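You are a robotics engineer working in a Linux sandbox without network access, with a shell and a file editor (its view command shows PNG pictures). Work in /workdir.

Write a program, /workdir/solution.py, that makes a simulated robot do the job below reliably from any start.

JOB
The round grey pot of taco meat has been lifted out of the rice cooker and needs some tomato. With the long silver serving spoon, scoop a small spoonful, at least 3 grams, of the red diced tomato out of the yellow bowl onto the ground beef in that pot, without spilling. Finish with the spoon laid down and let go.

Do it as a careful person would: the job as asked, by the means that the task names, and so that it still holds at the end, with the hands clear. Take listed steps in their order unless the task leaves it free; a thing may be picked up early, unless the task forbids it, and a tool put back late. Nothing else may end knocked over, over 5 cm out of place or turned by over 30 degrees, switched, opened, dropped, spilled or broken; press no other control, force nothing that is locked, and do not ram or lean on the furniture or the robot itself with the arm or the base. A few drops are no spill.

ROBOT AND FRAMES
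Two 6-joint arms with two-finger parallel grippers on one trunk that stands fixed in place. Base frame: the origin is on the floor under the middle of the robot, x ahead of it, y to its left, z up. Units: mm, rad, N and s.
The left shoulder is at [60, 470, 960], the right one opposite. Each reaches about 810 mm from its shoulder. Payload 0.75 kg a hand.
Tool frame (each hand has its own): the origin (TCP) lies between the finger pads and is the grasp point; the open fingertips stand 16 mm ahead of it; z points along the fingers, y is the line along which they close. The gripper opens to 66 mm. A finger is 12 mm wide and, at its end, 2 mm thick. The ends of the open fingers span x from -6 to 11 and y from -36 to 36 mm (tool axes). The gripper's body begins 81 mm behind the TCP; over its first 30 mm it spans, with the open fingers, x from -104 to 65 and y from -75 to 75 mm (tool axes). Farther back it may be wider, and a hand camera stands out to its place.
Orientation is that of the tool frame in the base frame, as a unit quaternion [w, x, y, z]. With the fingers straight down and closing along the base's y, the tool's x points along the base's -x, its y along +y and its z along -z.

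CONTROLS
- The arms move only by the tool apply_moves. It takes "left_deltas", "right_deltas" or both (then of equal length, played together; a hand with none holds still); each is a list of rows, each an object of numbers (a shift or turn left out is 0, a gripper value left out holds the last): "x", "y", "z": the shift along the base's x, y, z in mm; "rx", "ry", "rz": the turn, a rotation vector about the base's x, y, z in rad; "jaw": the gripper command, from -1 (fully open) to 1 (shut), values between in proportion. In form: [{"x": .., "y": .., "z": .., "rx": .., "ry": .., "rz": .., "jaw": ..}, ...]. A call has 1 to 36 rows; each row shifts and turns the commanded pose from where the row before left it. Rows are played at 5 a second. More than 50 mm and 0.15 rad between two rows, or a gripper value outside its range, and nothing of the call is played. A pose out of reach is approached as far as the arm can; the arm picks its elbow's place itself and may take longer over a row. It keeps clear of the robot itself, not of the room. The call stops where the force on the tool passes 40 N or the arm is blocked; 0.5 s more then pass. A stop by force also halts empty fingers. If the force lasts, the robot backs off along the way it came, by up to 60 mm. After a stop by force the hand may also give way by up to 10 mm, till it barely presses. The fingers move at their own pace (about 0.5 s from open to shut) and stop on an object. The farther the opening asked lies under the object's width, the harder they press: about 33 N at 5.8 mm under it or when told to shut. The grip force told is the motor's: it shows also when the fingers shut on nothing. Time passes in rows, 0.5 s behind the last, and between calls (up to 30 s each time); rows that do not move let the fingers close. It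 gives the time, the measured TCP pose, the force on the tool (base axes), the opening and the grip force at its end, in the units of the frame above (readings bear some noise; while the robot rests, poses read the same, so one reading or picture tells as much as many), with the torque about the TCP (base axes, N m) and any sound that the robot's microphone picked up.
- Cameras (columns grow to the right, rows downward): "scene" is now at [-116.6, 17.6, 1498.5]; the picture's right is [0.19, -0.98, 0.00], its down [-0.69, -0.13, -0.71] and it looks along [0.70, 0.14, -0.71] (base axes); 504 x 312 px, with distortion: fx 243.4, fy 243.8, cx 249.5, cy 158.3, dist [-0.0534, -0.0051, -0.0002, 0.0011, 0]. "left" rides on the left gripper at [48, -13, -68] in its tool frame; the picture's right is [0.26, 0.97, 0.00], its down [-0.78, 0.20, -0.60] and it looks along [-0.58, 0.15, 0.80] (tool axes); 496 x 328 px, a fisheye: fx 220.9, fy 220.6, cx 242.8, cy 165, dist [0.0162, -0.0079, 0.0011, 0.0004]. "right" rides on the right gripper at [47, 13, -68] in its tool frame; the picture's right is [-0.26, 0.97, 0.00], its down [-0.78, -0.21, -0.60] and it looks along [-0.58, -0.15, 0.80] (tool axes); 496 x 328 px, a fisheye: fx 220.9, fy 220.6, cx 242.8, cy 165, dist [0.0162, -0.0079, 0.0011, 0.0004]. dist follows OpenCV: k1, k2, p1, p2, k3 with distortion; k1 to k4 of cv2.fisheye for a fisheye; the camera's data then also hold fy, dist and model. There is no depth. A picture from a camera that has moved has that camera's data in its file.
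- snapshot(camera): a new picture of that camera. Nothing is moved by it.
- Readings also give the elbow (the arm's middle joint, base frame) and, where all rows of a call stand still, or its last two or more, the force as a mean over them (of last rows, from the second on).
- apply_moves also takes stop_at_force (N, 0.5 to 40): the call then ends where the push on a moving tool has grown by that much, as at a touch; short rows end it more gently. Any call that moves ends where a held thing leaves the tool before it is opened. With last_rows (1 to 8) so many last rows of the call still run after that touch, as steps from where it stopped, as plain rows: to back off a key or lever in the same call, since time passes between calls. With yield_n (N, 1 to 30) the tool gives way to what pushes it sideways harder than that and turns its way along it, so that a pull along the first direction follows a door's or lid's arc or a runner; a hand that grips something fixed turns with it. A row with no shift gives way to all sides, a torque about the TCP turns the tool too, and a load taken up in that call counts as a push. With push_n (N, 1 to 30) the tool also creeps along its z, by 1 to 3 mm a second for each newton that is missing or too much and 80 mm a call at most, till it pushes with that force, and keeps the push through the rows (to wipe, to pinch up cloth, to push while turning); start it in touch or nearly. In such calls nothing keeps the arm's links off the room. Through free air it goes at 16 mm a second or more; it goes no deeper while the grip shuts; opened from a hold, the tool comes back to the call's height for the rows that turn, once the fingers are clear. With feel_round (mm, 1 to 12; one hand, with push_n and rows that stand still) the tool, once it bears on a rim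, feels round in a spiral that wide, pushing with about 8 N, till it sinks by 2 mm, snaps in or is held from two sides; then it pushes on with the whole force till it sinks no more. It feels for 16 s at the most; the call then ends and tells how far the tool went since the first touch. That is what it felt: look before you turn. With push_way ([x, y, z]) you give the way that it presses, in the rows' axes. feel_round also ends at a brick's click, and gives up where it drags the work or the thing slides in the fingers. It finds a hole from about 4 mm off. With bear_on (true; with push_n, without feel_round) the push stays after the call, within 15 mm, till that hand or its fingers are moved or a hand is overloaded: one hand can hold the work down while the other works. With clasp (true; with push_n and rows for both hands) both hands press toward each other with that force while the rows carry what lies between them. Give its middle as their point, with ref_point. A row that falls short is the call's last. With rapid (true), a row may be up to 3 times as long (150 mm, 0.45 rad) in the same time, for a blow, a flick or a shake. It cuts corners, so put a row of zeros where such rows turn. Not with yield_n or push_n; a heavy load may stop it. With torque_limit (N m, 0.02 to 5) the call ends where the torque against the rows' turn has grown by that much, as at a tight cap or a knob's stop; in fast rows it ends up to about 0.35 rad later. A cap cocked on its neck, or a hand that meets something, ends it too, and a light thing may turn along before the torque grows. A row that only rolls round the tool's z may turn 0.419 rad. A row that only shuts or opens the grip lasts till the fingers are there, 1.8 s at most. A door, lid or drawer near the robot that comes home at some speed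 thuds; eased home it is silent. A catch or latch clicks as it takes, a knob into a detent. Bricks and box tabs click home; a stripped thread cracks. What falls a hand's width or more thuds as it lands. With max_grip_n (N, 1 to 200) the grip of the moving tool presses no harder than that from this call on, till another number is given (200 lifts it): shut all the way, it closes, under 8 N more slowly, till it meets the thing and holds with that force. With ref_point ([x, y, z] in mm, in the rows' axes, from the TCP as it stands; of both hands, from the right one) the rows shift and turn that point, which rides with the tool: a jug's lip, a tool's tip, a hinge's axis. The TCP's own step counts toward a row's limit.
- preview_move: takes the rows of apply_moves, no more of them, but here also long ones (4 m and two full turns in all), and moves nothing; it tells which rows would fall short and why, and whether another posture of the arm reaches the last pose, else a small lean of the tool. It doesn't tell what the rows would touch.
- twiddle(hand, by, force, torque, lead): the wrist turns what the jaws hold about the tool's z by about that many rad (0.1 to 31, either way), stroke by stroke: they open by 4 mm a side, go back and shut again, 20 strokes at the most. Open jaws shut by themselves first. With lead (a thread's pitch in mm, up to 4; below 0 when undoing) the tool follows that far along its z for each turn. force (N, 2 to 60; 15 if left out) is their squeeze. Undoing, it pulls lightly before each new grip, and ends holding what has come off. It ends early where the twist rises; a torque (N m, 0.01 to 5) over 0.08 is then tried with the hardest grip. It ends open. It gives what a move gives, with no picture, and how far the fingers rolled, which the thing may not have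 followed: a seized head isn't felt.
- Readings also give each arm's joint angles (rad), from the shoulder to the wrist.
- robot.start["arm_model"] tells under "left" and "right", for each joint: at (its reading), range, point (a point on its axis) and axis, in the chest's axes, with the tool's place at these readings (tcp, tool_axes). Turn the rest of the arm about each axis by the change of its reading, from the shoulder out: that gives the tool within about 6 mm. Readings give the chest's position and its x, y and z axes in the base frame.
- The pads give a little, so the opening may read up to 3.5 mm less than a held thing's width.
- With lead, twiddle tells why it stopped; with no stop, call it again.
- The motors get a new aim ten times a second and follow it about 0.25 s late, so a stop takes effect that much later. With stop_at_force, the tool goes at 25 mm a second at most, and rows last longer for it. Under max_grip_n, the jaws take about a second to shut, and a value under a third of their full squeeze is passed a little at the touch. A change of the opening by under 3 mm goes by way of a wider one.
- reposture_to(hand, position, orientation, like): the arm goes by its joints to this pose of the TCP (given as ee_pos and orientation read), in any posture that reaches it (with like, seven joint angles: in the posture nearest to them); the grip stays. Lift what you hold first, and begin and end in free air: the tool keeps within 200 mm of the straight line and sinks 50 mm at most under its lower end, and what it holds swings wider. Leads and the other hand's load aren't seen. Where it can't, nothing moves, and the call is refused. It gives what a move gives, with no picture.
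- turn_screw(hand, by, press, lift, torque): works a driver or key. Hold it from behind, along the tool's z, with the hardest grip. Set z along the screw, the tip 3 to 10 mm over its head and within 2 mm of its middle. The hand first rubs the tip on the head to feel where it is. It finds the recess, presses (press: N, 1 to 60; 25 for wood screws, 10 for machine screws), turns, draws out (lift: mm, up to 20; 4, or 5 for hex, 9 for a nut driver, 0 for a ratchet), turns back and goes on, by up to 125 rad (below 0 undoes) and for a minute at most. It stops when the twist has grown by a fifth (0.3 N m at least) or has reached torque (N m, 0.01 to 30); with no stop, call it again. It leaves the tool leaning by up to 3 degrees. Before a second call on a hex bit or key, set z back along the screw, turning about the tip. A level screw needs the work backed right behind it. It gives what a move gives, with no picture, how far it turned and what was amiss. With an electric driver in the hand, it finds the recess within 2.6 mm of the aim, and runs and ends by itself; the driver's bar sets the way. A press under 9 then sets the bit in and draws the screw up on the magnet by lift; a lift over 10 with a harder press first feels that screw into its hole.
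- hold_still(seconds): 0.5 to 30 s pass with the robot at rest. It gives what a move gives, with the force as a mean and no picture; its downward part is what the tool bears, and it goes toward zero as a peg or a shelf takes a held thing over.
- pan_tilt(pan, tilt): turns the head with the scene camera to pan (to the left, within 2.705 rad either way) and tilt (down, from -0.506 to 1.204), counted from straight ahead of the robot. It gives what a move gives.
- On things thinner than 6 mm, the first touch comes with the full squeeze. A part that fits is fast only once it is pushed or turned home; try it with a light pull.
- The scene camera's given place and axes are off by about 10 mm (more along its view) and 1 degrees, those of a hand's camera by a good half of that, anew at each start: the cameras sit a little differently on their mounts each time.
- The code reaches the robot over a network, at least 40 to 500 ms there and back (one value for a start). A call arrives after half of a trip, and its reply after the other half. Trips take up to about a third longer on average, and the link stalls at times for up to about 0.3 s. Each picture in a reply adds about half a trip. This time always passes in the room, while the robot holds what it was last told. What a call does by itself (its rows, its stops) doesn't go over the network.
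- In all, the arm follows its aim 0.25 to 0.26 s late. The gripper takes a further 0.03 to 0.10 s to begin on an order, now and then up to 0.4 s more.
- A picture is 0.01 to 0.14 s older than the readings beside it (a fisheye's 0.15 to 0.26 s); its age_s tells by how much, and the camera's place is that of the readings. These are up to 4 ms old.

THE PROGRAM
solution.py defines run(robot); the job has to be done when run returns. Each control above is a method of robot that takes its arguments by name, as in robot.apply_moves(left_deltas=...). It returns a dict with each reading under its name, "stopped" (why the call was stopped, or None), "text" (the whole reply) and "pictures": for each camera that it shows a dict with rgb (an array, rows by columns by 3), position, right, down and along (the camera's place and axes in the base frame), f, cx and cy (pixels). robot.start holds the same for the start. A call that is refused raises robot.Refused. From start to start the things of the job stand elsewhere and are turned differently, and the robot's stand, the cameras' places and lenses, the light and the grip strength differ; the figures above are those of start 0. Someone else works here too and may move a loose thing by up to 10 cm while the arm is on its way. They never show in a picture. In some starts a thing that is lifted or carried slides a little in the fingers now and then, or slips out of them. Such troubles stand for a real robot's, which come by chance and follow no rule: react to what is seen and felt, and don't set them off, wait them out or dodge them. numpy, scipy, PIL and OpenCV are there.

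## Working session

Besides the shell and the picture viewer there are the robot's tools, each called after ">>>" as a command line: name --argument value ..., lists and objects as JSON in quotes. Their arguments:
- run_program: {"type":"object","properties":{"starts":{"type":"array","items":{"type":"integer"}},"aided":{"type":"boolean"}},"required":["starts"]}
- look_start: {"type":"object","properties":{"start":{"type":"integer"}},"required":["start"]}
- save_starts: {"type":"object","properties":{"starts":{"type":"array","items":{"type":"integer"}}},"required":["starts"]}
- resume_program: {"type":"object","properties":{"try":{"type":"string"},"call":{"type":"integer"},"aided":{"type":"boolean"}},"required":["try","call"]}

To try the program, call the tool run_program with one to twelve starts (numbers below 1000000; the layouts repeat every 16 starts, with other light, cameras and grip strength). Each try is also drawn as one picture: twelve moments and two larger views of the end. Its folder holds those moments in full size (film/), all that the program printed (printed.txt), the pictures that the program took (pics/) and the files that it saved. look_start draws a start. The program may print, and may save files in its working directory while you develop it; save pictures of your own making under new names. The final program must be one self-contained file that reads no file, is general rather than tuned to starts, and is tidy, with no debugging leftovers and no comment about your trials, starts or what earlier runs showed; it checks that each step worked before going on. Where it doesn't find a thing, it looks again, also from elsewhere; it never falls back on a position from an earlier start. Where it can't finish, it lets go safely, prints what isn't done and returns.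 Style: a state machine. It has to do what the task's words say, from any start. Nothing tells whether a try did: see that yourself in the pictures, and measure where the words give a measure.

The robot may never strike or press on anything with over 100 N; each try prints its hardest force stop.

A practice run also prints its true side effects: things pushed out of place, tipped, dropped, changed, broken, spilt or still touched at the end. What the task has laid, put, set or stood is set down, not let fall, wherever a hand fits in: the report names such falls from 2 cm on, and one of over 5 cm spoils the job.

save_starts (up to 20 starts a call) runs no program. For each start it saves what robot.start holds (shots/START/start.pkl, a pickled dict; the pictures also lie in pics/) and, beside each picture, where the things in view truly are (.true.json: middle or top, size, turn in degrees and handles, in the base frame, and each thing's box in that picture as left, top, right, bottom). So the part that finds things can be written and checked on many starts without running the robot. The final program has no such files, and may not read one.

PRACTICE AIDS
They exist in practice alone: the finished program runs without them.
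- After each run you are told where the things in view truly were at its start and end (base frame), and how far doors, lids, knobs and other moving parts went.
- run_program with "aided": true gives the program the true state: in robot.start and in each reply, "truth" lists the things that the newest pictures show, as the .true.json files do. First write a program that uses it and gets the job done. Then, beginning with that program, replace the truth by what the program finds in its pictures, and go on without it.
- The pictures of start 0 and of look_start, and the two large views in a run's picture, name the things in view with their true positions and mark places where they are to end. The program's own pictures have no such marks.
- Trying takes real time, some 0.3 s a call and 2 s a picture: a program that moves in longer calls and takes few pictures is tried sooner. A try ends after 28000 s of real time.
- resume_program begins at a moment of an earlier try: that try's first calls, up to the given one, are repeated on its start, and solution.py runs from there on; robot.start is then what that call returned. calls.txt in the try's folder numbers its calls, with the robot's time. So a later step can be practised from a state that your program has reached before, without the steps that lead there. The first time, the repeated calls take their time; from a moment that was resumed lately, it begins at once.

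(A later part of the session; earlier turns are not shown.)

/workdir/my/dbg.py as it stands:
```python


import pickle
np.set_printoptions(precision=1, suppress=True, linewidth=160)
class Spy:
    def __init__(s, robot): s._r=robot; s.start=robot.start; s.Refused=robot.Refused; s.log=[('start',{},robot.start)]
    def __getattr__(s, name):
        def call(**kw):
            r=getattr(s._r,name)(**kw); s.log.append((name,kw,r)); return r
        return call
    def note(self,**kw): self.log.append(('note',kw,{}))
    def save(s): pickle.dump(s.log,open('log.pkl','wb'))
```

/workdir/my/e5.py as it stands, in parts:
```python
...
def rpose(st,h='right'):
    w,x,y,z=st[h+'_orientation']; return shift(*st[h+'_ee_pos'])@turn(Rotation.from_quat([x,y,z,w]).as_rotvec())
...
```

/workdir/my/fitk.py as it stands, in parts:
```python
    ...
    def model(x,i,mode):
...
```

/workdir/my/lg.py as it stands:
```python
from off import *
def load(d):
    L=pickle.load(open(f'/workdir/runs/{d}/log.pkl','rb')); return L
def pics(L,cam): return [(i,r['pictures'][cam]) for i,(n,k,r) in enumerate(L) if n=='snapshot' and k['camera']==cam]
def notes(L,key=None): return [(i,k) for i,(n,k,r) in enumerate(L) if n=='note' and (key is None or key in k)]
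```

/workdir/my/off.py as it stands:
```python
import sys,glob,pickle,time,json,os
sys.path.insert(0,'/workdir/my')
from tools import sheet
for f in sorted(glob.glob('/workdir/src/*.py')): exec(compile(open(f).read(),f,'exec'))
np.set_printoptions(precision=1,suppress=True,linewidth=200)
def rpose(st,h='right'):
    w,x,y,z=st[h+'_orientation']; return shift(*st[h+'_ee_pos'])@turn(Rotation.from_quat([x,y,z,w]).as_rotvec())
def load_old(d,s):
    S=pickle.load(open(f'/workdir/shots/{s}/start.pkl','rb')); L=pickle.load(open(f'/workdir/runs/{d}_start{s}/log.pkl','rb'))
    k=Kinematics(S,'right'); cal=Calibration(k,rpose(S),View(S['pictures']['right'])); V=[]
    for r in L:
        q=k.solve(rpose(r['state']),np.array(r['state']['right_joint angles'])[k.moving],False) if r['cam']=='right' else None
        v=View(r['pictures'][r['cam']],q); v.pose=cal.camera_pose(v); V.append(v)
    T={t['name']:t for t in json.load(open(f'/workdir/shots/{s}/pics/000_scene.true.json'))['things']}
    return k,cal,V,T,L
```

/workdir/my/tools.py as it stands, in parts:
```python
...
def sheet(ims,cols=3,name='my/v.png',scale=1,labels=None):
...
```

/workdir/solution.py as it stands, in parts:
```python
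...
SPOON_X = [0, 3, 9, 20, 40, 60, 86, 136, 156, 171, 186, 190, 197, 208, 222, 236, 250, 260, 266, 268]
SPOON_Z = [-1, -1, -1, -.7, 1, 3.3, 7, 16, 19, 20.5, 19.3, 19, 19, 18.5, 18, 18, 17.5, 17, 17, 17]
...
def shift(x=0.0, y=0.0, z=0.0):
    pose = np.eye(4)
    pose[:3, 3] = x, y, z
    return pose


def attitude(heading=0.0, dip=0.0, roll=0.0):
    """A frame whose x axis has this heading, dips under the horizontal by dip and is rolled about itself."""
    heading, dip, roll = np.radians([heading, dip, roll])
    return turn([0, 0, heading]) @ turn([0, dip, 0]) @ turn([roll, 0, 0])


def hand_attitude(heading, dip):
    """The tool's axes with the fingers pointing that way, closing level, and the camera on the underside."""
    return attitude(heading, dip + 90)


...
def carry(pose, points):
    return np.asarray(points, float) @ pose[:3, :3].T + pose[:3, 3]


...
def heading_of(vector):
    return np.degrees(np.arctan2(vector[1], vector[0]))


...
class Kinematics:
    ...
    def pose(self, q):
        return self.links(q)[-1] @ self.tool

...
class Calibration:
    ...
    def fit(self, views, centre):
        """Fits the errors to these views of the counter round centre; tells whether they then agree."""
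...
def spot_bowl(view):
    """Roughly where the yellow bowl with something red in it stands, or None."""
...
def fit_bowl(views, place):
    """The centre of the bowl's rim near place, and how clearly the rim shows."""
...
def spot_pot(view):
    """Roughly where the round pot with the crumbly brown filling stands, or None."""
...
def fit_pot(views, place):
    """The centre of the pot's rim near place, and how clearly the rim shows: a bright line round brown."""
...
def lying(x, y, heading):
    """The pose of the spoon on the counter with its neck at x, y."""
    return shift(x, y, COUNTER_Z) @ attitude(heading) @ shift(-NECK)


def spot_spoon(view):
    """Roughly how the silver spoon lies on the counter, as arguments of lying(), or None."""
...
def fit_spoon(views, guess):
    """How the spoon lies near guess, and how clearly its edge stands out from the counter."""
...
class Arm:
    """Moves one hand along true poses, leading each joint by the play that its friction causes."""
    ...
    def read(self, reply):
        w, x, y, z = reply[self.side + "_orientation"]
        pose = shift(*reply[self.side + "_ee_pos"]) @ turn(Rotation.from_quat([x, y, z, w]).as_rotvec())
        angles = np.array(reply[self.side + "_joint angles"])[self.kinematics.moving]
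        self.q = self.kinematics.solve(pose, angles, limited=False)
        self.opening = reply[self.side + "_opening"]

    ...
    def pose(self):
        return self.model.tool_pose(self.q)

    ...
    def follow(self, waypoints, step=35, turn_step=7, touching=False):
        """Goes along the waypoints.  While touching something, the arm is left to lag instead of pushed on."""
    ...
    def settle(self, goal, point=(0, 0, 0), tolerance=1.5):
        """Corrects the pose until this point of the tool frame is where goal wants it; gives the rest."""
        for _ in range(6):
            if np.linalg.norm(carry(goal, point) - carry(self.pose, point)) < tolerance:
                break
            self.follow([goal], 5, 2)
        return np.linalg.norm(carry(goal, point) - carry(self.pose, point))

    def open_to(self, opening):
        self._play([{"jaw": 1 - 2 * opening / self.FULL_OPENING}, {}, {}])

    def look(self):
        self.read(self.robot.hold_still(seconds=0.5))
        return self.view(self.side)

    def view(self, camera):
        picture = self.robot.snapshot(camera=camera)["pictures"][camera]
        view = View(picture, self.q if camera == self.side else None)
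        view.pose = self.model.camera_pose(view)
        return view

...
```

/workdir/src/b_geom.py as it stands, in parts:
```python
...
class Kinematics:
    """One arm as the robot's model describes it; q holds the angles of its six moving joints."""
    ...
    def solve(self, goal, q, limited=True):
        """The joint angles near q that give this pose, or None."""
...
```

```bash
cd /workdir/my && python -c "
from lg import *
for d in ['009_start3','009_start0']:
    L=load(d); last=None
    for i,(n,k,r) in enumerate(L):
        if 'right_ee_pos' in r: last=r
        for t in r.get('truth',[]) or []:
            if t['name']=='serving spoon' and (32<i<54 or i>104) and n!='snapshot':
                P=rpose(last); print(i,n,len(k.get('right_deltas',[])),last['time_s'],round(np.degrees(np.arcsin(-P[2,2])),1),last['right_opening'],t['centre'],t['tilt'],t['foot_top_z'])
S=L[0][2]; m=S['arm_model']['right']
for k in m: print(k,m[k])
print(L[35][2]['text'][:900])
" | cut -c1-900
```

```text
33 apply_moves 3 50.1 37.4 9.9 [341.0, -143.0, 910.0] 5 [896.0, 924.0]
34 hold_still 0 51.5 37.4 9.9 [341.0, -143.0, 910.0] 5 [896.0, 924.0]
37 apply_moves 11 54.9 37.5 9.9 [312.0, -143.0, 980.0] 8 [952.0, 1008.0]
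38 hold_still 0 56.2 37.5 9.7 [311.0, -143.0, 980.0] 10 [948.0, 1013.0]
41 apply_moves 12 60.4 66.9 9.7 [440.0, -276.0, 1022.0] 34 [936.0, 1107.0]
42 apply_moves 0 63.9 66.7 9.7 [441.0, -276.0, 1022.0] 34 [937.0, 1108.0]
43 hold_still 0 65.1 66.7 9.7 [442.0, -275.0, 1023.0] 34 [937.0, 1108.0]
47 apply_moves 2 67.6 65.4 9.7 [440.0, -278.0, 1027.0] 33 [944.0, 1109.0]
49 apply_moves 9 70.2 78.2 9.7 [447.0, -267.0, 1021.0] 42 [921.0, 1120.0]
51 apply_moves 6 72.3 84.4 9.7 [455.0, -259.0, 1018.0] 47 [912.0, 1124.0]
53 hold_still 0 73.6 84.5 9.7 [455.0, -259.0, 1018.0] 47 [912.0, 1124.0]
106 apply_moves 18 137.5 52.1 9.4 [445.0, -80.0, 1092.0] 10 [1058.0, 1127.0]
107 apply_moves 9 140.2 49.5 9.2 [307.0, -142.0, 1117.0] 16 [1069.0, 1164.0]
108 hold_still 0 141.4 49.5 9.2 [307.0, -141.0, 1117.0] 16 [1069.0, 1164.0]
112 apply_moves 7 145.0 37.6 9.2 [320.0, -131.0, 925.0] 5 [907.0, 943.0]
113 apply_moves 4 146.6 37.6 9.4 [321.0, -131.0, 911.0] 4 [898.0, 925.0]
114 apply_moves 3 148.0 37.1 9.2 [320.0, -127.0, 909.0] 4 [893.0, 925.0]
115 apply_moves 3 149.6 37.2 40.1 [320.0, -126.0, 909.0] 1 [895.0, 923.0]
116 apply_moves 7 151.8 36.8 40.1 [320.0, -126.0, 909.0] 1 [895.0, 923.0]
117 apply_moves 0 153.8 36.8 40.1 [320.0, -126.0, 909.0] 1 [895.0, 923.0]
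118 hold_still 0 155.1 36.8 40.1 [320.0, -126.0, 909.0] 1 [895.0, 923.0]
34 apply_moves 3 47.2 41.2 9.6 [440.0, -142.0, 910.0] 1 [898.0, 922.0]
35 hold_still 0 48.5 41.2 9.6 [440.0, -142.0, 910.0] 1 [898.0, 922.0]
38 apply_moves 10 51.6 42.1 9.6 [417.0, -144.0, 979.0] 1 [967.0, 990.0]
39 hold_still 0 52.8 42.2 9.6 [417.0, -144.0, 979.0] 1 [968.0, 991.0]
42 apply_moves 11 56.5 63.3 9.6 [533.0, -268.0, 1021.0] 28 [948.0, 1094.0]
43 apply_moves 0 60.0 63.2 9.6 [534.0, -267.0, 1022.0] 28 [949.0, 1095.0]
44 hold_still 0 61.2 63.1 9.6 [534.0, -267.0, 1022.0] 28 [949.0, 1095.0]
48 apply_moves 2 63.4 63.4 9.6 [534.0, -268.0, 1025.0] 28 [953.0, 1097.0]
50 apply_moves 9 66.0 76.2 9.6 [539.0, -259.0, 1024.0] 41 [929.0, 1120.0]
52 apply_moves 6 67.9 83.8 9.6 [548.0, -252.0, 1021.0] 48 [914.0, 1129.0]
53 apply_moves 1 68.8 84.1 9.6 [547.0, -252.0, 1019.0] 47 [913.0, 1125.0]
105 hold_still 0 125.7 3.9 9.6 [528.0, -47.0, 1056.0] 111 [976.0, 1136.0]
109 apply_moves 17 130.9 52.2 9.6 [530.0, -58.0, 1090.0] 14 [1045.0, 1134.0]
110 apply_moves 8 133.3 55.2 9.6 [411.0, -141.0, 1124.0] 14 [1081.0, 1168.0]
111 hold_still 0 134.5 55.2 9.6 [411.0, -142.0, 1125.0] 14 [1081.0, 1168.0]
115 apply_moves 8 137.9 41.3 9.6 [425.0, -134.0, 924.0] 5 [906.0, 941.0]
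116 apply_moves 3 139.2 41.3 9.6 [428.0, -129.0, 914.0] 4 [897.0, 932.0]
117 apply_moves 3 140.6 40.7 9.6 [429.0, -128.0, 909.0] 4 [895.0, 924.0]
118 apply_moves 3 142.1 40.7 40.3 [429.0, -127.0, 909.0] 1 [896.0, 923.0]
119 apply_moves 7 144.4 42.1 40.6 [429.0, -127.0, 909.0] 1 [896.0, 923.0]
at [0.85678, 0.01885, 0.0, 1.18839, 0.00087, 1.94499, 0.85504]
range [[-3.05433, 3.05433], [-1.81514, 1.22173], [0.0, 0.0], [0.03491, 3.10669], [-3.05433, 3.05433], [-1.8326, 2.19911], [-3.05433, 3.05433]]
point [[60.0, -470.0, -48.0], [60.0, -470.0, 0.0], [60.0, -470.0, 0.0], [102.7, -420.7, 298.8], [225.1, -279.4, 369.9], [286.4, -208.8, 405.5], [285.5, -209.6, 300.7]]
axis [[0.0, 0.0, 1.0], [-0.7557, 0.6549, 0.0], [0.0, 0.0, 0.0], [-0.7557, 0.6549, 0.0], [0.6121, 0.7063, 0.3555], [-0.7559, 0.6547, 0.0008], [-0.0077, -0.0077, -0.9999]]
slides [False, False, False, False, False, False, False]
tcp [284.9, -210.3, 205.7]
tool_axes [[-1.0, -0.0013, 0.007], [-0.0013, 1.0, -0.0076], [-0.0069, -0.0077, -0.9999]]
time_s: 48.5
left_ee_pos: [296.1, 403.9, 1158.5]
left_orientation: [0.0, -0.001, 1.0, -0.008]
left_wrist_force: [2.1, -0.5, 1.9]
left_mean force: [2.75, -0.81, 0.69]
left_moment: [0.01, 0.0, 0.06]
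left_opening: 66.0
left_grip_force: 0.0
left_joint angles: [0.262, -0.326, 0.0, 1.576, 0.016, 1.89, 0.267]
left_elbow: [21.0, 480.2, 1263.0]
right_ee_pos: [426.8, -149.9, 913.3]
right_orientation: [0.413, 0.019, 0.91, 0.006]
right_wrist_force: [-0.6, 4.1, 5.9]
right_mean force: [0.5, 4.14, 6.63]
right_moment: [-0.13, -0.01, -0.33]
right_opening: 9.6
right_grip_force: 33.0
right_joint angles: [0.977, 0.314, 0.0, 1.909, -1.164, 0.75, 1.854]
right_elbow: [143.0, -346.1, 1227.1]
chest position: [-0.1, 0.0, 959.9]
chest axes: [[1.0, 0.0, 0.0001], [0.0, 1.0, 0.0], [-0.0001, 0.0, 1.0]]
head pan, tilt: [-0.152, 0.75]
```

```bash
cd /workdir && cat > my/pre.py <<'E'
def back(p,h,d,z,a): return shift(p[0],p[1],z)@attitude(h)@shift(-d)@hand_attitude(0,a)
def true(robot,name='serving spoon'):
    for n,k,r in robot.log[::-1]:
        for t in r.get('truth') or []:
            if t['name']==name: return t
def survey(robot):
    R,L=Arm(robot,'right'),Arm(robot,'left')
    L.follow([shift(300,400,1150)@hand_attitude(0,90)]); R.follow([shift(300,-400,1150)@hand_attitude(0,90)])
    robot.pan_tilt(pan=-0.15,tilt=0.75); V=[R.look()]; sc=R.view('scene'); V.insert(0,sc)
    b,p,s=spot_bowl(sc),spot_pot(sc),spot_spoon(sc); mid=carry(lying(*s),[134,0,0])
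    az=lambda p: heading_of(p[:2]-R.kinematics.shoulder[:2])
    for w in [back(mid,75,90,1075,72),back(b,az(b)+20,100,1100,70),back(b,az(b)-10,110,1075,75),back(mid,-25,100,1075,70),back(mid,0,30,1070,100),back(mid,0,35,990,98)]:
        R.follow([w]); V.append(R.look())
    ok=R.model.fit(V,mid)
    b=fit_bowl(V[2:-1],spot_bowl(sc))[0]; p=fit_pot([sc],spot_pot(sc))[0]; s=fit_spoon(V[2:],spot_spoon(sc))[0]
    robot.note(errors=R.model.errors,b=b,p=p,s=s)
    return R,L,b,p,s,az
def run(robot):
    spy=Spy(robot)
    try: main(spy)
    finally: spy.save()
E
cat > my/e7.py <<'E'
def main(robot):
    R,L,b,p,s,az=survey(robot)
    def tp():
        t=true(robot); return shift(*t['centre'][:2],900)@attitude(t['yaw'])@shift(-134)
    D=lying(*s)@np.linalg.inv(tp()); home=lying(s[0]-5,s[1]+15,s[2])
    def tl(): t=true(robot); return (t['tilt'],int(t['foot_top_z'][1]-t['foot_top_z'][0]),R.opening)
    for sx,dz,dip in [(118,4.5,40),(118,1.5,40),(118,9,40),(140,0,40),(140,6,40),(96,5,40),(118,6,80),(96,9,80)]:
        grip=shift(sx,0,np.interp(sx,SPOON_X,SPOON_Z)+dz)@hand_attitude(0,dip); g=D@tp()@grip
        R.open_to(40); R.follow([shift(z=45)@g]); R.follow([shift(z=14)@g],10,3); R.settle(shift(z=14)@g,tolerance=2.5); R.follow([shift(z=6)@g],4); R.follow([g],3); e=R.settle(g,tolerance=1)
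        R.view('scene'); g=R.pose; got=(np.linalg.inv(D@tp())@g)[:3,3]; R.open_to(0); out=[tl()]
        R.follow([shift(-12,0,10)@g,shift(-25,0,60)@g],8); out.append(tl())
        R.read(robot.hold_still(seconds=8)); out.append(tl())
        for k in range(2):
            R.follow([shift(-25,0,130)@g,shift(-25,0,60)@g],36); out.append(tl())
        print((sx,dz,dip),got,out)
        h=home@grip
        R.follow([shift(z=15)@h],10); R.follow([shift(z=5)@h],4); R.follow([h],3); R.open_to(40); R.follow([shift(z=40)@h],15)
E
cat src/*.py my/dbg.py my/pre.py my/e7.py > solution.py
```

```text
(no output)
```

>>> run_program --starts '[0,3,5]' --aided true

```text
start 0: the program crashed; ended at 86 s after 56 calls; force stops 1, the hardest at 40 N; side effects: none; picture: runs/010_start0/film.png
truly, at the start (base frame, mm): serving spoon middle [440.0, -143.0, 910.0], turned 0.0 degrees; tomato bowl middle [620.0, -180.0, 926.0], turned -90.0 degrees; inner pot middle [596.0, 17.0, 962.0], turned 12.0 degrees
truly, at the end (base frame, mm): serving spoon middle [437.0, -126.0, 910.0], turned -1.0 degrees; tomato bowl middle [620.0, -180.0, 926.0], turned -90.0 degrees; inner pot middle [596.0, 17.0, 962.0], turned 12.0 degrees; linen drawer middle [546.0, -16.0, 742.0], slid to 0.0 (shut 0.0, open 340.0); packet drawer middle [546.0, -439.0, 742.0], slid to 0.0 (shut 0.0, open 340.0); lid release button middle [785.0, 30.0, 1028.0], slid to -0.0 (shut 0.0, open 4.0); cooking spoon middle [755.0, -365.0, 915.0], turned 68.0 degrees; small bowl middle [670.0, 445.0, 920.0], turned -90.0 degrees
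truly, parts that move: packet drawer slides from 0 (shut) to 340 (open) mm: 0 at the start, 0 to 0 on the way, 0 at the end; linen drawer slides from 0 (shut) to 340 (open) mm: 0 at the start, 0 to 0 on the way, 0 at the end; lid release button slides from 0 (shut) to 4 (open) mm: -0 at the start, -0 to -0 on the way, -0 at the end; rice cooker lid turns from 0 (shut) to 91 (open) degrees: 91 at the start, 91 to 91 on the way, 91 at the end; cook button slides from 0 (shut) to 2 (open) mm: -0 at the start, -0 to -0 on the way, -0 at the end; warm button slides from 0 (shut) to 2 (open) mm: -0 at the start, -0 to -0 on the way, -0 at the end
(118, 4.5, 40) [117.2   0.3  17.7] [(1, 24, 9.6), (1, 25, 9.6), (1, 24, 9.6), (1, 22, 9.6), (0, 22, 9.6)]
Traceback (most recent call last):
  File "solution.py", line 533, in run
    try: main(spy)
         ~~~~^^^^^
  File "solution.py", line 544, in main
    R.view('scene'); g=R.pose; got=(np.linalg.inv(D@tp())@g)[:3,3]; R.open_to(0); out=[tl()]
                                                                    ~~~~~~~~~^^^
  File "solution.py", line 484, in open_to
    self._play([{"jaw": 1 - 2 * opening / self.FULL_OPENING}, {}, {}])
    ~~~~~~~~~~^^^^^^^^^^^^^^^^^^^^^^^^^^^^^^^^^^^^^^^^^^^^^^^^^^^^^^^^
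  File "solution.py", line 501, in _play
    raise Trouble(f"the {self.side} arm stopped: {reply['stopped'] or 'out of reach'}")
<run_path>.Trouble: the right arm stopped: stopped in row 1 (right hand): the force on the tool passed its limit at 40 N (the readings are from after the stop); the commanded pose is now the measured one

start 3: the program crashed; ended at 90 s after 55 calls; force stops 1, the hardest at 45 N; side effects: none; picture: runs/010_start3/film.png
truly, at the start (base frame, mm): serving spoon middle [340.0, -143.0, 910.0], turned 0.0 degrees; tomato bowl middle [520.0, -180.0, 926.0], turned -90.0 degrees; inner pot middle [506.0, 5.0, 962.0], turned 175.0 degrees; cooking spoon middle [655.0, -365.0, 915.0], turned 68.0 degrees; lid release button middle [685.0, 30.0, 1028.0], slid to -0.0 (shut 0.0, open 4.0); black air fryer plug middle [540.0, -638.0, 1062.0], turned 180.0 degrees; linen drawer middle [446.0, -16.0, 742.0], slid to 0.0 (shut 0.0, open 340.0); packet drawer middle [446.0, -439.0, 742.0], slid to 0.0 (shut 0.0, open 340.0)
truly, at the end (base frame, mm): serving spoon middle [334.0, -134.0, 910.0], turned 1.0 degrees; tomato bowl middle [520.0, -180.0, 926.0], turned -90.0 degrees; inner pot middle [506.0, 5.0, 962.0], turned 175.0 degrees; linen drawer middle [446.0, -16.0, 742.0], slid to 0.0 (shut 0.0, open 340.0); small bowl middle [570.0, 445.0, 920.0], turned -90.0 degrees; packet drawer middle [446.0, -439.0, 742.0], slid to 0.0 (shut 0.0, open 340.0); lid release button middle [685.0, 30.0, 1028.0], slid to -0.0 (shut 0.0, open 4.0); cooking spoon middle [655.0, -365.0, 915.0], turned 68.0 degrees; taco shell middle [602.0, 573.0, 932.0], turned 4.0 degrees; utensil drawer middle [446.0, 406.0, 742.0],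 slid to 0.0 (shut 0.0, open 340.0)
truly, parts that move: lid release button slides from 0 (shut) to 4 (open) mm: -0 at the start, -0 to -0 on the way, -0 at the end; linen drawer slides from 0 (shut) to 340 (open) mm: 0 at the start, 0 to 0 on the way, 0 at the end; packet drawer slides from 0 (shut) to 340 (open) mm: 0 at the start, 0 to 0 on the way, 0 at the end; utensil drawer slides from 0 (shut) to 340 (open) mm: 0 at the start, 0 to 0 on the way, 0 at the end; warm button slides from 0 (shut) to 2 (open) mm: -0 at the start, -0 to -0 on the way, -0 at the end; cook button slides from 0 (shut) to 2 (open) mm: -0 at the start, -0 to -0 on the way, -0 at the end
(118, 4.5, 40) [117.6   0.2  17.3] [(1, 24, 9.9), (0, 22, 9.9), (1, 23, 9.9), (3, 38, 9.9), (4, 39, 9.9)]
Traceback (most recent call last):
  File "solution.py", line 533, in run
    try: main(spy)
         ~~~~^^^^^
  File "solution.py", line 544, in main
    R.view('scene'); g=R.pose; got=(np.linalg.inv(D@tp())@g)[:3,3]; R.open_to(0); out=[tl()]
                                                                    ~~~~~~~~~^^^
  File "solution.py", line 484, in open_to
    self._play([{"jaw": 1 - 2 * opening / self.FULL_OPENING}, {}, {}])
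    ~~~~~~~~~~^^^^^^^^^^^^^^^^^^^^^^^^^^^^^^^^^^^^^^^^^^^^^^^^^^^^^^^^
  File "solution.py", line 501, in _play
    raise Trouble(f"the {self.side} arm stopped: {reply['stopped'] or 'out of reach'}")
<run_path>.Trouble: the right arm stopped: stopped in row 1 (right hand): the force on the tool passed its limit at 45 N (the readings are from after the stop); the commanded pose is now the measured one

start 5: the program ran to its end; ended at 347 s after 198 calls; force stops 0; side effects: none; picture: runs/010_start5/film.png
truly, at the start (base frame, mm): serving spoon middle [440.0, -143.0, 910.0], turned 0.0 degrees; tomato bowl middle [620.0, -180.0, 926.0], turned -90.0 degrees; inner pot middle [612.0, 15.0, 962.0], turned 178.0 degrees
truly, at the end (base frame, mm): serving spoon middle [434.0, -129.0, 910.0], turned 0.0 degrees; tomato bowl middle [620.0, -180.0, 926.0], turned -90.0 degrees; inner pot middle [612.0, 15.0, 962.0], turned 178.0 degrees; linen drawer middle [546.0, -16.0, 742.0], slid to 0.0 (shut 0.0, open 340.0); packet drawer middle [546.0, -439.0, 742.0], slid to 0.0 (shut 0.0, open 340.0); cook button middle [810.0, -121.0, 963.0], slid to -0.0 (shut 0.0, open 2.0); lid release button middle [785.0, 30.0, 1028.0], slid to -0.0 (shut 0.0, open 4.0); cooking spoon middle [755.0, -365.0, 915.0], turned 68.0 degrees; small bowl middle [670.0, 445.0, 920.0], turned -90.0 degrees
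truly, parts that move: linen drawer slides from 0 (shut) to 340 (open) mm: 0 at the start, 0 to 0 on the way, 0 at the end; packet drawer slides from 0 (shut) to 340 (open) mm: 0 at the start, 0 to 0 on the way, 0 at the end; lid release button slides from 0 (shut) to 4 (open) mm: -0 at the start, -0 to -0 on the way, -0 at the end; cook button slides from 0 (shut) to 2 (open) mm: -0 at the start, -0 to -0 on the way, -0 at the end; warm button slides from 0 (shut) to 2 (open) mm: -0 at the start, -0 to -0 on the way, -0 at the end
(118, 4.5, 40) [118.5   0.8  17.3] [(1, 24, 10.1), (0, 22, 10.1), (0, 22, 10.1), (1, 26, 10.1), (1, 25, 10.1)]
(118, 1.5, 40) [118.7  -0.2  17.3] [(1, 25, 9.8), (1, 24, 9.8), (0, 22, 9.8), (2, 33, 9.8), (3, 34, 9.8)]
(118, 9, 40) [118.3   0.1  21.4] [(3, 26, 9.8), (2, 25, 9.8), (3, 25, 9.8), (2, 24, 9.8), (2, 25, 9.8)]
(140, 0, 40) [139.7   0.2  17.6] [(12, 34, 7.3), (13, 36, 7.3), (13, 36, 7.0), (14, 35, 7.0), (14, 36, 7.0)]
(140, 6, 40) [140.4   1.2  22.3] [(11, 33, 7.6), (11, 34, 7.6), (11, 33, 7.6), (12, 36, 7.6), (12, 36, 7.6)]
(96, 5, 40) [96.9  1.  17.1] [(9, 32, 11.5), (13, 37, 11.5), (13, 39, 11.2), (12, 40, 11.2), (91, 143, 1.7)]
(118, 6, 80) [117.5  -1.6  17.8] [(4, 28, 9.5), (5, 28, 9.5), (5, 27, 9.5), (4, 28, 9.5), (4, 26, 9.5)]
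(96, 9, 80) [96.4  0.5 18. ] [(1, 24, 12.6), (22, 121, 12.6), (24, 128, 12.6), (23, 126, 12.6), (24, 128, 12.6)]
```

```bash
cd /workdir
cat > my/e8.py <<'E'
def flat(s=20,phi=35,dz=0):
    return shift(s,0,np.interp(s,SPOON_X,SPOON_Z)+dz)@attitude(0,-3)@attitude(phi)@attitude(0,0,90)@hand_attitude(0,0)
def main(robot):
    R,L,b,p,s,az=survey(robot)
    def tl():
        t=true(robot); P=R.pose@np.linalg.inv(grip)
        return f"[tilt {t['tilt']} yaw {t['yaw']} h {t['foot_top_z'][1]-t['foot_top_z'][0]} o {R.opening} dc {np.array(t['centre'])-carry(P,[134,0,10])-c0}]"
    c0=np.array(true(robot)['centre'])-carry(lying(*s),[134,0,10])
    grip=flat(); g=lying(*s)@flat(dz=2); print(g[:3,:3])
    R.open_to(36); R.follow([shift(z=80)@R.pose,shift(-20,0,130)@g@shift(z=-20)]); R.look()
    R.follow([shift(-20,0,60)@g@shift(z=-35),shift(-10)@g@shift(z=-35)],15); R.settle(shift(-10)@g@shift(z=-35),tolerance=3); R.look(); R.view('scene')
    R.follow([g],6); e=R.settle(g,tolerance=1.2); R.look(); R.view('scene'); print(e,R.q); R.open_to(0); print(tl()); R.look()
    R.follow([shift(-12,0,10)@g,shift(-15,0,130)@g],8); R.look(); R.view('scene'); print(tl())
    c=shift(30,-50,190)@lying(*s)
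    R.follow([c@grip]); R.view('scene'); print(tl())
    R.follow([shift(y=-70)@c@grip,c@grip],36); print('jerk',tl())
    for r in (10,20,30,45,60):
        R.follow([c@attitude(0,0,r)@grip],20,3); R.follow([c@grip],20,3); print('roll',r,tl())
    R.look()
E
cat src/*.py my/dbg.py my/pre.py my/e8.py > solution.py
```

```text
(no output)
```

>>> run_program --starts '[0,3]' --aided true

```text
start 0: the program crashed; ended at 37 s after 25 calls; force stops 0; side effects: none; picture: runs/011_start0/film.png
truly, at the start (base frame, mm): serving spoon middle [440.0, -143.0, 910.0], turned 0.0 degrees; tomato bowl middle [620.0, -180.0, 926.0], turned -90.0 degrees; inner pot middle [596.0, 17.0, 962.0], turned 12.0 degrees
truly, at the end (base frame, mm): serving spoon middle [440.0, -143.0, 910.0], turned 0.0 degrees; tomato bowl middle [620.0, -180.0, 926.0], turned -90.0 degrees; inner pot middle [596.0, 17.0, 962.0], turned 12.0 degrees; linen drawer middle [546.0, -16.0, 742.0], slid to 0.0 (shut 0.0, open 340.0); cook button middle [810.0, -121.0, 963.0], slid to -0.0 (shut 0.0, open 2.0); packet drawer middle [546.0, -439.0, 742.0], slid to 0.0 (shut 0.0, open 340.0); cooking spoon middle [755.0, -365.0, 915.0], turned 68.0 degrees; lid release button middle [785.0, 30.0, 1028.0], slid to -0.0 (shut 0.0, open 4.0); small bowl middle [670.0, 445.0, 920.0], turned -90.0 degrees
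truly, parts that move: packet drawer slides from 0 (shut) to 340 (open) mm: 0 at the start, 0 to 0 on the way, 0 at the end; linen drawer slides from 0 (shut) to 340 (open) mm: 0 at the start, 0 to 0 on the way, 0 at the end; lid release button slides from 0 (shut) to 4 (open) mm: -0 at the start, -0 to -0 on the way, -0 at the end; rice cooker lid turns from 0 (shut) to 91 (open) degrees: 91 at the start, 91 to 91 on the way, 91 at the end; cook button slides from 0 (shut) to 2 (open) mm: -0 at the start, -0 to -0 on the way, -0 at the end; warm button slides from 0 (shut) to 2 (open) mm: -0 at the start, -0 to -0 on the way, -0 at the end
[[-0.6 -0.1  0.8]
 [ 0.8 -0.   0.6]
 [-0.   1.   0. ]]
Traceback (most recent call last):
  File "solution.py", line 533, in run
    try: main(spy)
         ~~~~^^^^^
  File "solution.py", line 544, in main
    R.open_to(36); R.follow([shift(z=80)@R.pose,shift(-20,0,130)@g@shift(z=-20)]); R.look()
                   ~~~~~~~~^^^^^^^^^^^^^^^^^^^^^^^^^^^^^^^^^^^^^^^^^^^^^^^^^^^^^^
  File "solution.py", line 463, in follow
    raise Trouble(f"a move is out of the {self.side} arm's reach")
<run_path>.Trouble: a move is out of the right arm's reach

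start 3: the program crashed; ended at 39 s after 25 calls; force stops 0; side effects: none; picture: runs/011_start3/film.png
truly, at the start (base frame, mm): serving spoon middle [340.0, -143.0, 910.0], turned 0.0 degrees; tomato bowl middle [520.0, -180.0, 926.0], turned -90.0 degrees; inner pot middle [506.0, 5.0, 962.0], turned 175.0 degrees; cooking spoon middle [655.0, -365.0, 915.0], turned 68.0 degrees; lid release button middle [685.0, 30.0, 1028.0], slid to -0.0 (shut 0.0, open 4.0); black air fryer plug middle [540.0, -638.0, 1062.0], turned 180.0 degrees; linen drawer middle [446.0, -16.0, 742.0], slid to 0.0 (shut 0.0, open 340.0); packet drawer middle [446.0, -439.0, 742.0], slid to 0.0 (shut 0.0, open 340.0)
truly, at the end (base frame, mm): serving spoon middle [340.0, -143.0, 910.0], turned 0.0 degrees; tomato bowl middle [520.0, -180.0, 926.0], turned -90.0 degrees; inner pot middle [506.0, 5.0, 962.0], turned 175.0 degrees; linen drawer middle [446.0, -16.0, 742.0], slid to 0.0 (shut 0.0, open 340.0); small bowl middle [570.0, 445.0, 920.0], turned -90.0 degrees; taco shell middle [602.0, 573.0, 932.0], turned 4.0 degrees; packet drawer middle [446.0, -439.0, 742.0], slid to 0.0 (shut 0.0, open 340.0); cook button middle [710.0, -121.0, 963.0], slid to -0.0 (shut 0.0, open 2.0); lid release button middle [685.0, 30.0, 1028.0], slid to -0.0 (shut 0.0, open 4.0); utensil drawer middle [446.0, 406.0, 742.0], slid to 0.0 (shut 0.0, open 340.0)
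truly, parts that move: lid release button slides from 0 (shut) to 4 (open) mm: -0 at the start, -0 to -0 on the way, -0 at the end; linen drawer slides from 0 (shut) to 340 (open) mm: 0 at the start, 0 to 0 on the way, 0 at the end; packet drawer slides from 0 (shut) to 340 (open) mm: 0 at the start, 0 to 0 on the way, 0 at the end; utensil drawer slides from 0 (shut) to 340 (open) mm: 0 at the start, 0 to 0 on the way, 0 at the end; warm button slides from 0 (shut) to 2 (open) mm: -0 at the start, -0 to -0 on the way, -0 at the end; cook button slides from 0 (shut) to 2 (open) mm: -0 at the start, -0 to -0 on the way, -0 at the end
[[-0.6 -0.1  0.8]
 [ 0.8 -0.   0.6]
 [-0.   1.   0. ]]
Traceback (most recent call last):
  File "solution.py", line 533, in run
    try: main(spy)
         ~~~~^^^^^
  File "solution.py", line 544, in main
    R.open_to(36); R.follow([shift(z=80)@R.pose,shift(-20,0,130)@g@shift(z=-20)]); R.look()
                   ~~~~~~~~^^^^^^^^^^^^^^^^^^^^^^^^^^^^^^^^^^^^^^^^^^^^^^^^^^^^^^
  File "solution.py", line 463, in follow
    raise Trouble(f"a move is out of the {self.side} arm's reach")
<run_path>.Trouble: a move is out of the right arm's reach
```

```bash
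cd /workdir/my && cat > k1.py <<'E'
from off import *
np.set_printoptions(precision=2)
S=pickle.load(open('/workdir/shots/0/start.pkl','rb')); K=Kinematics(S,'right')
def flat(s=20,phi=35,side=1):
    return shift(s,0,np.interp(s,SPOON_X,SPOON_Z))@attitude(0,-3)@attitude(phi)@attitude(0,0,90*side)@hand_attitude(0,0)
def ik(P):
    out=[]
    for q4 in (0,1.5,-1.5):
      for q6 in (-2,0,2):
        q=K.solve(P,np.array([0.8,0.2,1.7,q4,1,q6]),False)
        if np.abs(K.pose(q)-P).max()<0.1:
            q=(q+np.pi)%(2*np.pi)-np.pi
            if q[4]<0: q[3]+=np.pi; q[5]+=np.pi; q[4]*=-1; q=(q+np.pi)%(2*np.pi)-np.pi
            if q[2]>0.2 and abs(q[0])<2.5: return q
if __name__=='__main__':
  for x,y in [(340,-143),(340,-193),(440,-143)]:
    for phi in (20,35):
        sp=shift(x-134,y,900); g=flat(phi=phi); print(x,y,phi,'grasp',ik(sp@g),'pre',ik(sp@g@shift(z=-45)))
        G=shift(-268,0,-17)@g
        for H in (-20,0,20):
            print('   H',H,[ik(shift(x+180,y-37,900)@attitude(H)@shift(r,0,z)@attitude(0,d)@G) for r,z,d in [(-35,60,78),(8,8,42),(45,100,0)]])
E
python k1.py | sed 's/array//g'
```

```text
340 -143 20 grasp [ 1.65  0.55  2.42 -1.84  1.57 -1.76] pre [ 1.83  0.55  2.44 -1.67  1.61 -1.73]
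   H -20 [([ 0.76,  0.3 ,  0.75, -0.06,  1.67,  2.61]), ([ 1.22,  0.04,  1.79, -0.99,  1.07, -2.91]), ([ 1.38,  0.43,  2.04, -1.75,  1.49, -2.25])]
   H 0 [([0.62, 0.18, 0.93, 0.14, 1.63, 2.18]), ([ 1.05, -0.3 ,  2.16, -0.89,  0.64,  3.01]), ([ 1.27,  0.17,  2.55, -2.2 ,  1.36, -1.93])]
   H 20 [([0.47, 0.19, 0.91, 0.32, 1.73, 1.75]), ([ 0.58, -0.49,  2.31,  0.41,  0.43,  1.34]), ([ 0.67,  0.01,  2.84,  3.11,  1.33, -1.58])]
340 -143 35 grasp [ 1.56  0.52  2.58 -2.2   1.59 -1.63] pre [ 1.75  0.53  2.66 -2.    1.63 -1.56]
   H -20 [([0.69, 0.08, 1.14, 0.12, 1.27, 2.53]), ([ 1.17, -0.09,  2.  , -1.13,  0.73, -2.8 ]), ([ 1.33,  0.33,  2.24, -2.03,  1.34, -2.12])]
   H 0 [([0.51, 0.06, 1.17, 0.42, 1.4 , 2.03]), ([ 0.88, -0.38,  2.28, -0.53,  0.25,  2.6 ]), ([ 1.08,  0.1 ,  2.67, -2.65,  1.28, -1.78])]
   H 20 [([0.35, 0.16, 1.04, 0.61, 1.66, 1.64]), ([ 0.35, -0.42,  2.31,  1.1 ,  0.7 ,  0.58]), ([ 0.35,  0.03,  2.78,  2.52,  1.35, -1.41])]
340 -193 20 grasp [ 1.67  0.53  2.59 -1.82  1.61 -1.61] pre [ 1.89  0.54  2.61 -1.6   1.62 -1.59]
   H -20 [([ 0.66,  0.14,  0.97, -0.02,  1.59,  2.53]), ([ 1.17, -0.11,  1.97, -1.  ,  1.01, -2.91]), ([ 1.35,  0.33,  2.24, -1.79,  1.49, -2.15])]
   H 0 [([0.51, 0.07, 1.07, 0.18, 1.6 , 2.08]), ([ 0.94, -0.45,  2.28, -0.78,  0.58,  2.84]), ([ 1.19,  0.08,  2.72, -2.29,  1.39, -1.85])]
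   H 20 [([0.35, 0.1 , 1.02, 0.36, 1.74, 1.63]), ([ 0.35, -0.57,  2.36,  0.69,  0.57,  0.96]), ([ 0.35, -0.04,  2.92,  2.78,  1.37, -1.5 ])]
340 -193 35 grasp [ 1.55  0.53  2.75 -2.19  1.69 -1.49] pre [ 1.82  0.57  2.81 -1.92  1.7  -1.38]
   H -20 [([ 0.57, -0.02,  1.27,  0.19,  1.26,  2.41]), ([ 1.09, -0.23,  2.15, -1.13,  0.66, -2.83]), ([ 1.28,  0.23,  2.42, -2.09,  1.36, -2.03])]
   H 0 [([ 0.38, -0.02,  1.26,  0.48,  1.44,  1.91]), ([ 0.71, -0.51,  2.38,  0.07,  0.25,  1.93]), ([ 0.93,  0.01,  2.81, -2.81,  1.32, -1.7 ])]
   H 20 [([0.22, 0.1 , 1.11, 0.65, 1.72, 1.53]), ([ 0.12, -0.47,  2.34,  1.12,  0.9 ,  0.46]), ([ 0.04,  0.01,  2.82,  2.21,  1.42, -1.35])]
440 -143 20 grasp [ 1.28  0.56  2.38 -2.21  1.5  -1.75] pre [ 1.42  0.55  2.46 -2.07  1.56 -1.7 ]
   H -20 [None, ([ 0.99,  0.18,  1.6 , -0.93,  0.91, -3.11]), ([ 1.13,  0.5 ,  1.91, -1.94,  1.32, -2.27])]
   H 0 [None, ([ 0.78, -0.1 ,  1.96, -0.65,  0.46,  2.64]), ([ 0.92,  0.26,  2.38, -2.53,  1.2 , -1.87])]
   H 20 [None, ([ 0.39, -0.18,  2.05,  0.73,  0.49,  0.93]), ([ 0.4 ,  0.17,  2.54,  2.82,  1.21, -1.46])]
440 -143 35 grasp [ 1.12  0.53  2.5  -2.63  1.52 -1.66] pre [ 1.23  0.53  2.63 -2.52  1.63 -1.59]
   H -20 [([0.54, 0.5 , 0.5 , 0.2 , 1.51, 2.43]), ([ 0.91,  0.07,  1.81, -1.02,  0.53, -3.04]), ([ 1.05,  0.4 ,  2.09, -2.26,  1.17, -2.09])]
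   H 0 [([0.4 , 0.51, 0.48, 0.46, 1.65, 2.05]), ([ 0.62, -0.14,  2.05,  0.45,  0.22,  1.5 ]), ([ 0.74,  0.22,  2.44, -3.01,  1.14, -1.66])]
   H 20 [None, ([ 0.24, -0.1 ,  2.01,  1.14,  0.78,  0.49]), ([ 0.22,  0.22,  2.44,  2.36,  1.26, -1.27])]
```

```bash
cd /workdir && sed -i 's/attitude(0,0,90)@hand/attitude(0,0,-90)@hand/; s/for r in (10,20,30,45,60)/for r in (20,40,60,90,-45,-90)/; s/c=shift(30,-50,190)/c=shift(50,-50,240)/' my/e8.py && cat src/*.py my/dbg.py my/pre.py my/e8.py > solution.py
```

```text
(no output)
```

>>> run_program --starts '[0,3]' --aided true

```text
start 0: the program crashed; ended at 69 s after 49 calls; force stops 0; side effects: serving spoon is still touched; picture: runs/012_start0/film.png
truly, at the start (base frame, mm): serving spoon middle [440.0, -143.0, 910.0], turned 0.0 degrees; tomato bowl middle [620.0, -180.0, 926.0], turned -90.0 degrees; inner pot middle [596.0, 17.0, 962.0], turned 12.0 degrees
truly, at the end (base frame, mm): serving spoon middle [492.0, -197.0, 1145.0], turned -2.0 degrees; tomato bowl middle [620.0, -180.0, 926.0], turned -90.0 degrees; inner pot middle [596.0, 17.0, 962.0], turned 12.0 degrees; small bowl middle [670.0, 445.0, 920.0], turned -90.0 degrees
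truly, parts that move: packet drawer slides from 0 (shut) to 340 (open) mm: 0 at the start, 0 to 0 on the way, 0 at the end; linen drawer slides from 0 (shut) to 340 (open) mm: 0 at the start, 0 to 0 on the way, 0 at the end; lid release button slides from 0 (shut) to 4 (open) mm: -0 at the start, -0 to -0 on the way, -0 at the end; rice cooker lid turns from 0 (shut) to 91 (open) degrees: 91 at the start, 91 to 91 on the way, 91 at the end; cook button slides from 0 (shut) to 2 (open) mm: -0 at the start, -0 to -0 on the way, -0 at the end; warm button slides from 0 (shut) to 2 (open) mm: -0 at the start, -0 to -0 on the way, -0 at the end
[[ 0.6  0.1  0.8]
 [-0.8  0.   0.6]
 [ 0.  -1.   0. ]]
1.0156920505746017 [ 1.1  0.5  2.5 -2.6  1.5  1.5]
[tilt 3 yaw 0.0 h 30.0 o 1.8 dc [-0.3 -2.7 -3.5]]
[tilt 3 yaw -2.0 h 35.0 o 1.8 dc [ 0.  -5.1 -3.7]]
[tilt 3 yaw -2.0 h 34.0 o 1.8 dc [ 0.8 -5.  -2.9]]
Traceback (most recent call last):
  File "solution.py", line 533, in run
    try: main(spy)
         ~~~~^^^^^
  File "solution.py", line 550, in main
    R.follow([shift(y=-70)@c@grip,c@grip],36); print('jerk',tl())
    ~~~~~~~~^^^^^^^^^^^^^^^^^^^^^^^^^^^^^^^^^
  File "solution.py", line 463, in follow
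    raise Trouble(f"a move is out of the {self.side} arm's reach")
<run_path>.Trouble: a move is out of the right arm's reach

start 3: the program crashed; ended at 49 s after 29 calls; force stops 0; side effects: none; picture: runs/012_start3/film.png
truly, at the start (base frame, mm): serving spoon middle [340.0, -143.0, 910.0], turned 0.0 degrees; tomato bowl middle [520.0, -180.0, 926.0], turned -90.0 degrees; inner pot middle [506.0, 5.0, 962.0], turned 175.0 degrees; cooking spoon middle [655.0, -365.0, 915.0], turned 68.0 degrees; lid release button middle [685.0, 30.0, 1028.0], slid to -0.0 (shut 0.0, open 4.0); black air fryer plug middle [540.0, -638.0, 1062.0], turned 180.0 degrees; linen drawer middle [446.0, -16.0, 742.0], slid to 0.0 (shut 0.0, open 340.0); packet drawer middle [446.0, -439.0, 742.0], slid to 0.0 (shut 0.0, open 340.0)
truly, at the end (base frame, mm): serving spoon middle [340.0, -143.0, 910.0], turned 0.0 degrees; tomato bowl middle [520.0, -180.0, 926.0], turned -90.0 degrees; inner pot middle [506.0, 5.0, 962.0], turned 175.0 degrees; linen drawer middle [446.0, -16.0, 742.0], slid to 0.0 (shut 0.0, open 340.0); small bowl middle [570.0, 445.0, 920.0], turned -90.0 degrees; packet drawer middle [446.0, -439.0, 742.0], slid to 0.0 (shut 0.0, open 340.0); taco shell middle [602.0, 573.0, 932.0], turned 4.0 degrees; utensil drawer middle [446.0, 406.0, 742.0], slid to 0.0 (shut 0.0, open 340.0)
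truly, parts that move: lid release button slides from 0 (shut) to 4 (open) mm: -0 at the start, -0 to -0 on the way, -0 at the end; linen drawer slides from 0 (shut) to 340 (open) mm: 0 at the start, 0 to 0 on the way, 0 at the end; packet drawer slides from 0 (shut) to 340 (open) mm: 0 at the start, 0 to 0 on the way, 0 at the end; utensil drawer slides from 0 (shut) to 340 (open) mm: 0 at the start, 0 to 0 on the way, 0 at the end; warm button slides from 0 (shut) to 2 (open) mm: -0 at the start, -0 to -0 on the way, -0 at the end; cook button slides from 0 (shut) to 2 (open) mm: -0 at the start, -0 to -0 on the way, -0 at the end
[[ 0.6  0.1  0.8]
 [-0.8  0.   0.6]
 [ 0.  -1.   0. ]]
Traceback (most recent call last):
  File "solution.py", line 533, in run
    try: main(spy)
         ~~~~^^^^^
  File "solution.py", line 545, in main
    R.follow([shift(-20,0,60)@g@shift(z=-35),shift(-10)@g@shift(z=-35)],15); R.settle(shift(-10)@g@shift(z=-35),tolerance=3); R.look(); R.view('scene')
    ~~~~~~~~^^^^^^^^^^^^^^^^^^^^^^^^^^^^^^^^^^^^^^^^^^^^^^^^^^^^^^^^^^^^^^^
  File "solution.py", line 473, in follow
    self._play(rows[first:first + 36])
    ~~~~~~~~~~^^^^^^^^^^^^^^^^^^^^^^^^
  File "solution.py", line 501, in _play
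    raise Trouble(f"the {self.side} arm stopped: {reply['stopped'] or 'out of reach'}")
<run_path>.Trouble: the right arm stopped: out of reach
```

```bash
cd /workdir/my && python -c "
from lg import *
L=load('012_start3'); print(L[-1][2]['text'])
I=[p['rgb'] for d in ['012_start0'] for c,n in (('right',7),('scene',1)) for i,p in pics(load(d),c)[n:]]
I.append(cv2.imread(sorted(glob.glob('../runs/012_start3/film/*'))[-3])[...,::-1])
print(sorted(glob.glob('../runs/012_start3/film/*')))
sheet(I,4)
"
```

```text
time_s: 48.4
left_ee_pos: [293.5, 403.9, 1159.1]
left_orientation: [0.0, -0.002, 1.0, -0.01]
left_wrist_force: [2.3, 0.1, 0.6]
left_moment: [0.03, -0.04, 0.05]
left_opening: 66.0
left_grip_force: 0.0
left_joint angles: [0.26, -0.337, 0.0, 1.581, 0.021, 1.892, 0.271]
left_elbow: [19.1, 480.9, 1263.1]
right_ee_pos: [164.4, -146.5, 912.4]
right_orientation: [-0.643, 0.646, -0.277, 0.304]
right_wrist_force: [-0.3, -6.3, 9.0]
right_moment: [-0.36, 0.35, -0.12]
right_opening: 36.0
right_grip_force: 0.1
right_joint angles: [1.803, 0.421, 0.0, 2.655, -2.059, 1.552, 1.475]
right_elbow: [19.1, -297.9, 1209.0]
right hand out of reach, approached as far as the arm can: row 10 (row 10: the arm would meet the robot's body; short by 6.0 mm and 0.0 rad)
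right joints allow a turn about the tool's z of: [0.0, 0.0]
chest position: [0.2, -0.0, 960.0]
chest axes: [[1.0, 0.0, 0.0], [0.0, 1.0, 0.0], [0.0, 0.0, 1.0]]
head pan, tilt: [-0.148, 0.75]
['../runs/012_start3/film/00_0s.png', '../runs/012_start3/film/01_6s.png', '../runs/012_start3/film/02_8s.png', '../runs/012_start3/film/03_8s.png', '../runs/012_start3/film/04_14s.png', '../runs/012_start3/film/05_19s.png', '../runs/012_start3/film/06_25s.png', '../runs/012_start3/film/07_30s.png', '../runs/012_start3/film/08_38s.png', '../runs/012_start3/film/09_38s.png', '../runs/012_start3/film/10_44s.png', '../runs/012_start3/film/11_49s.png']
```

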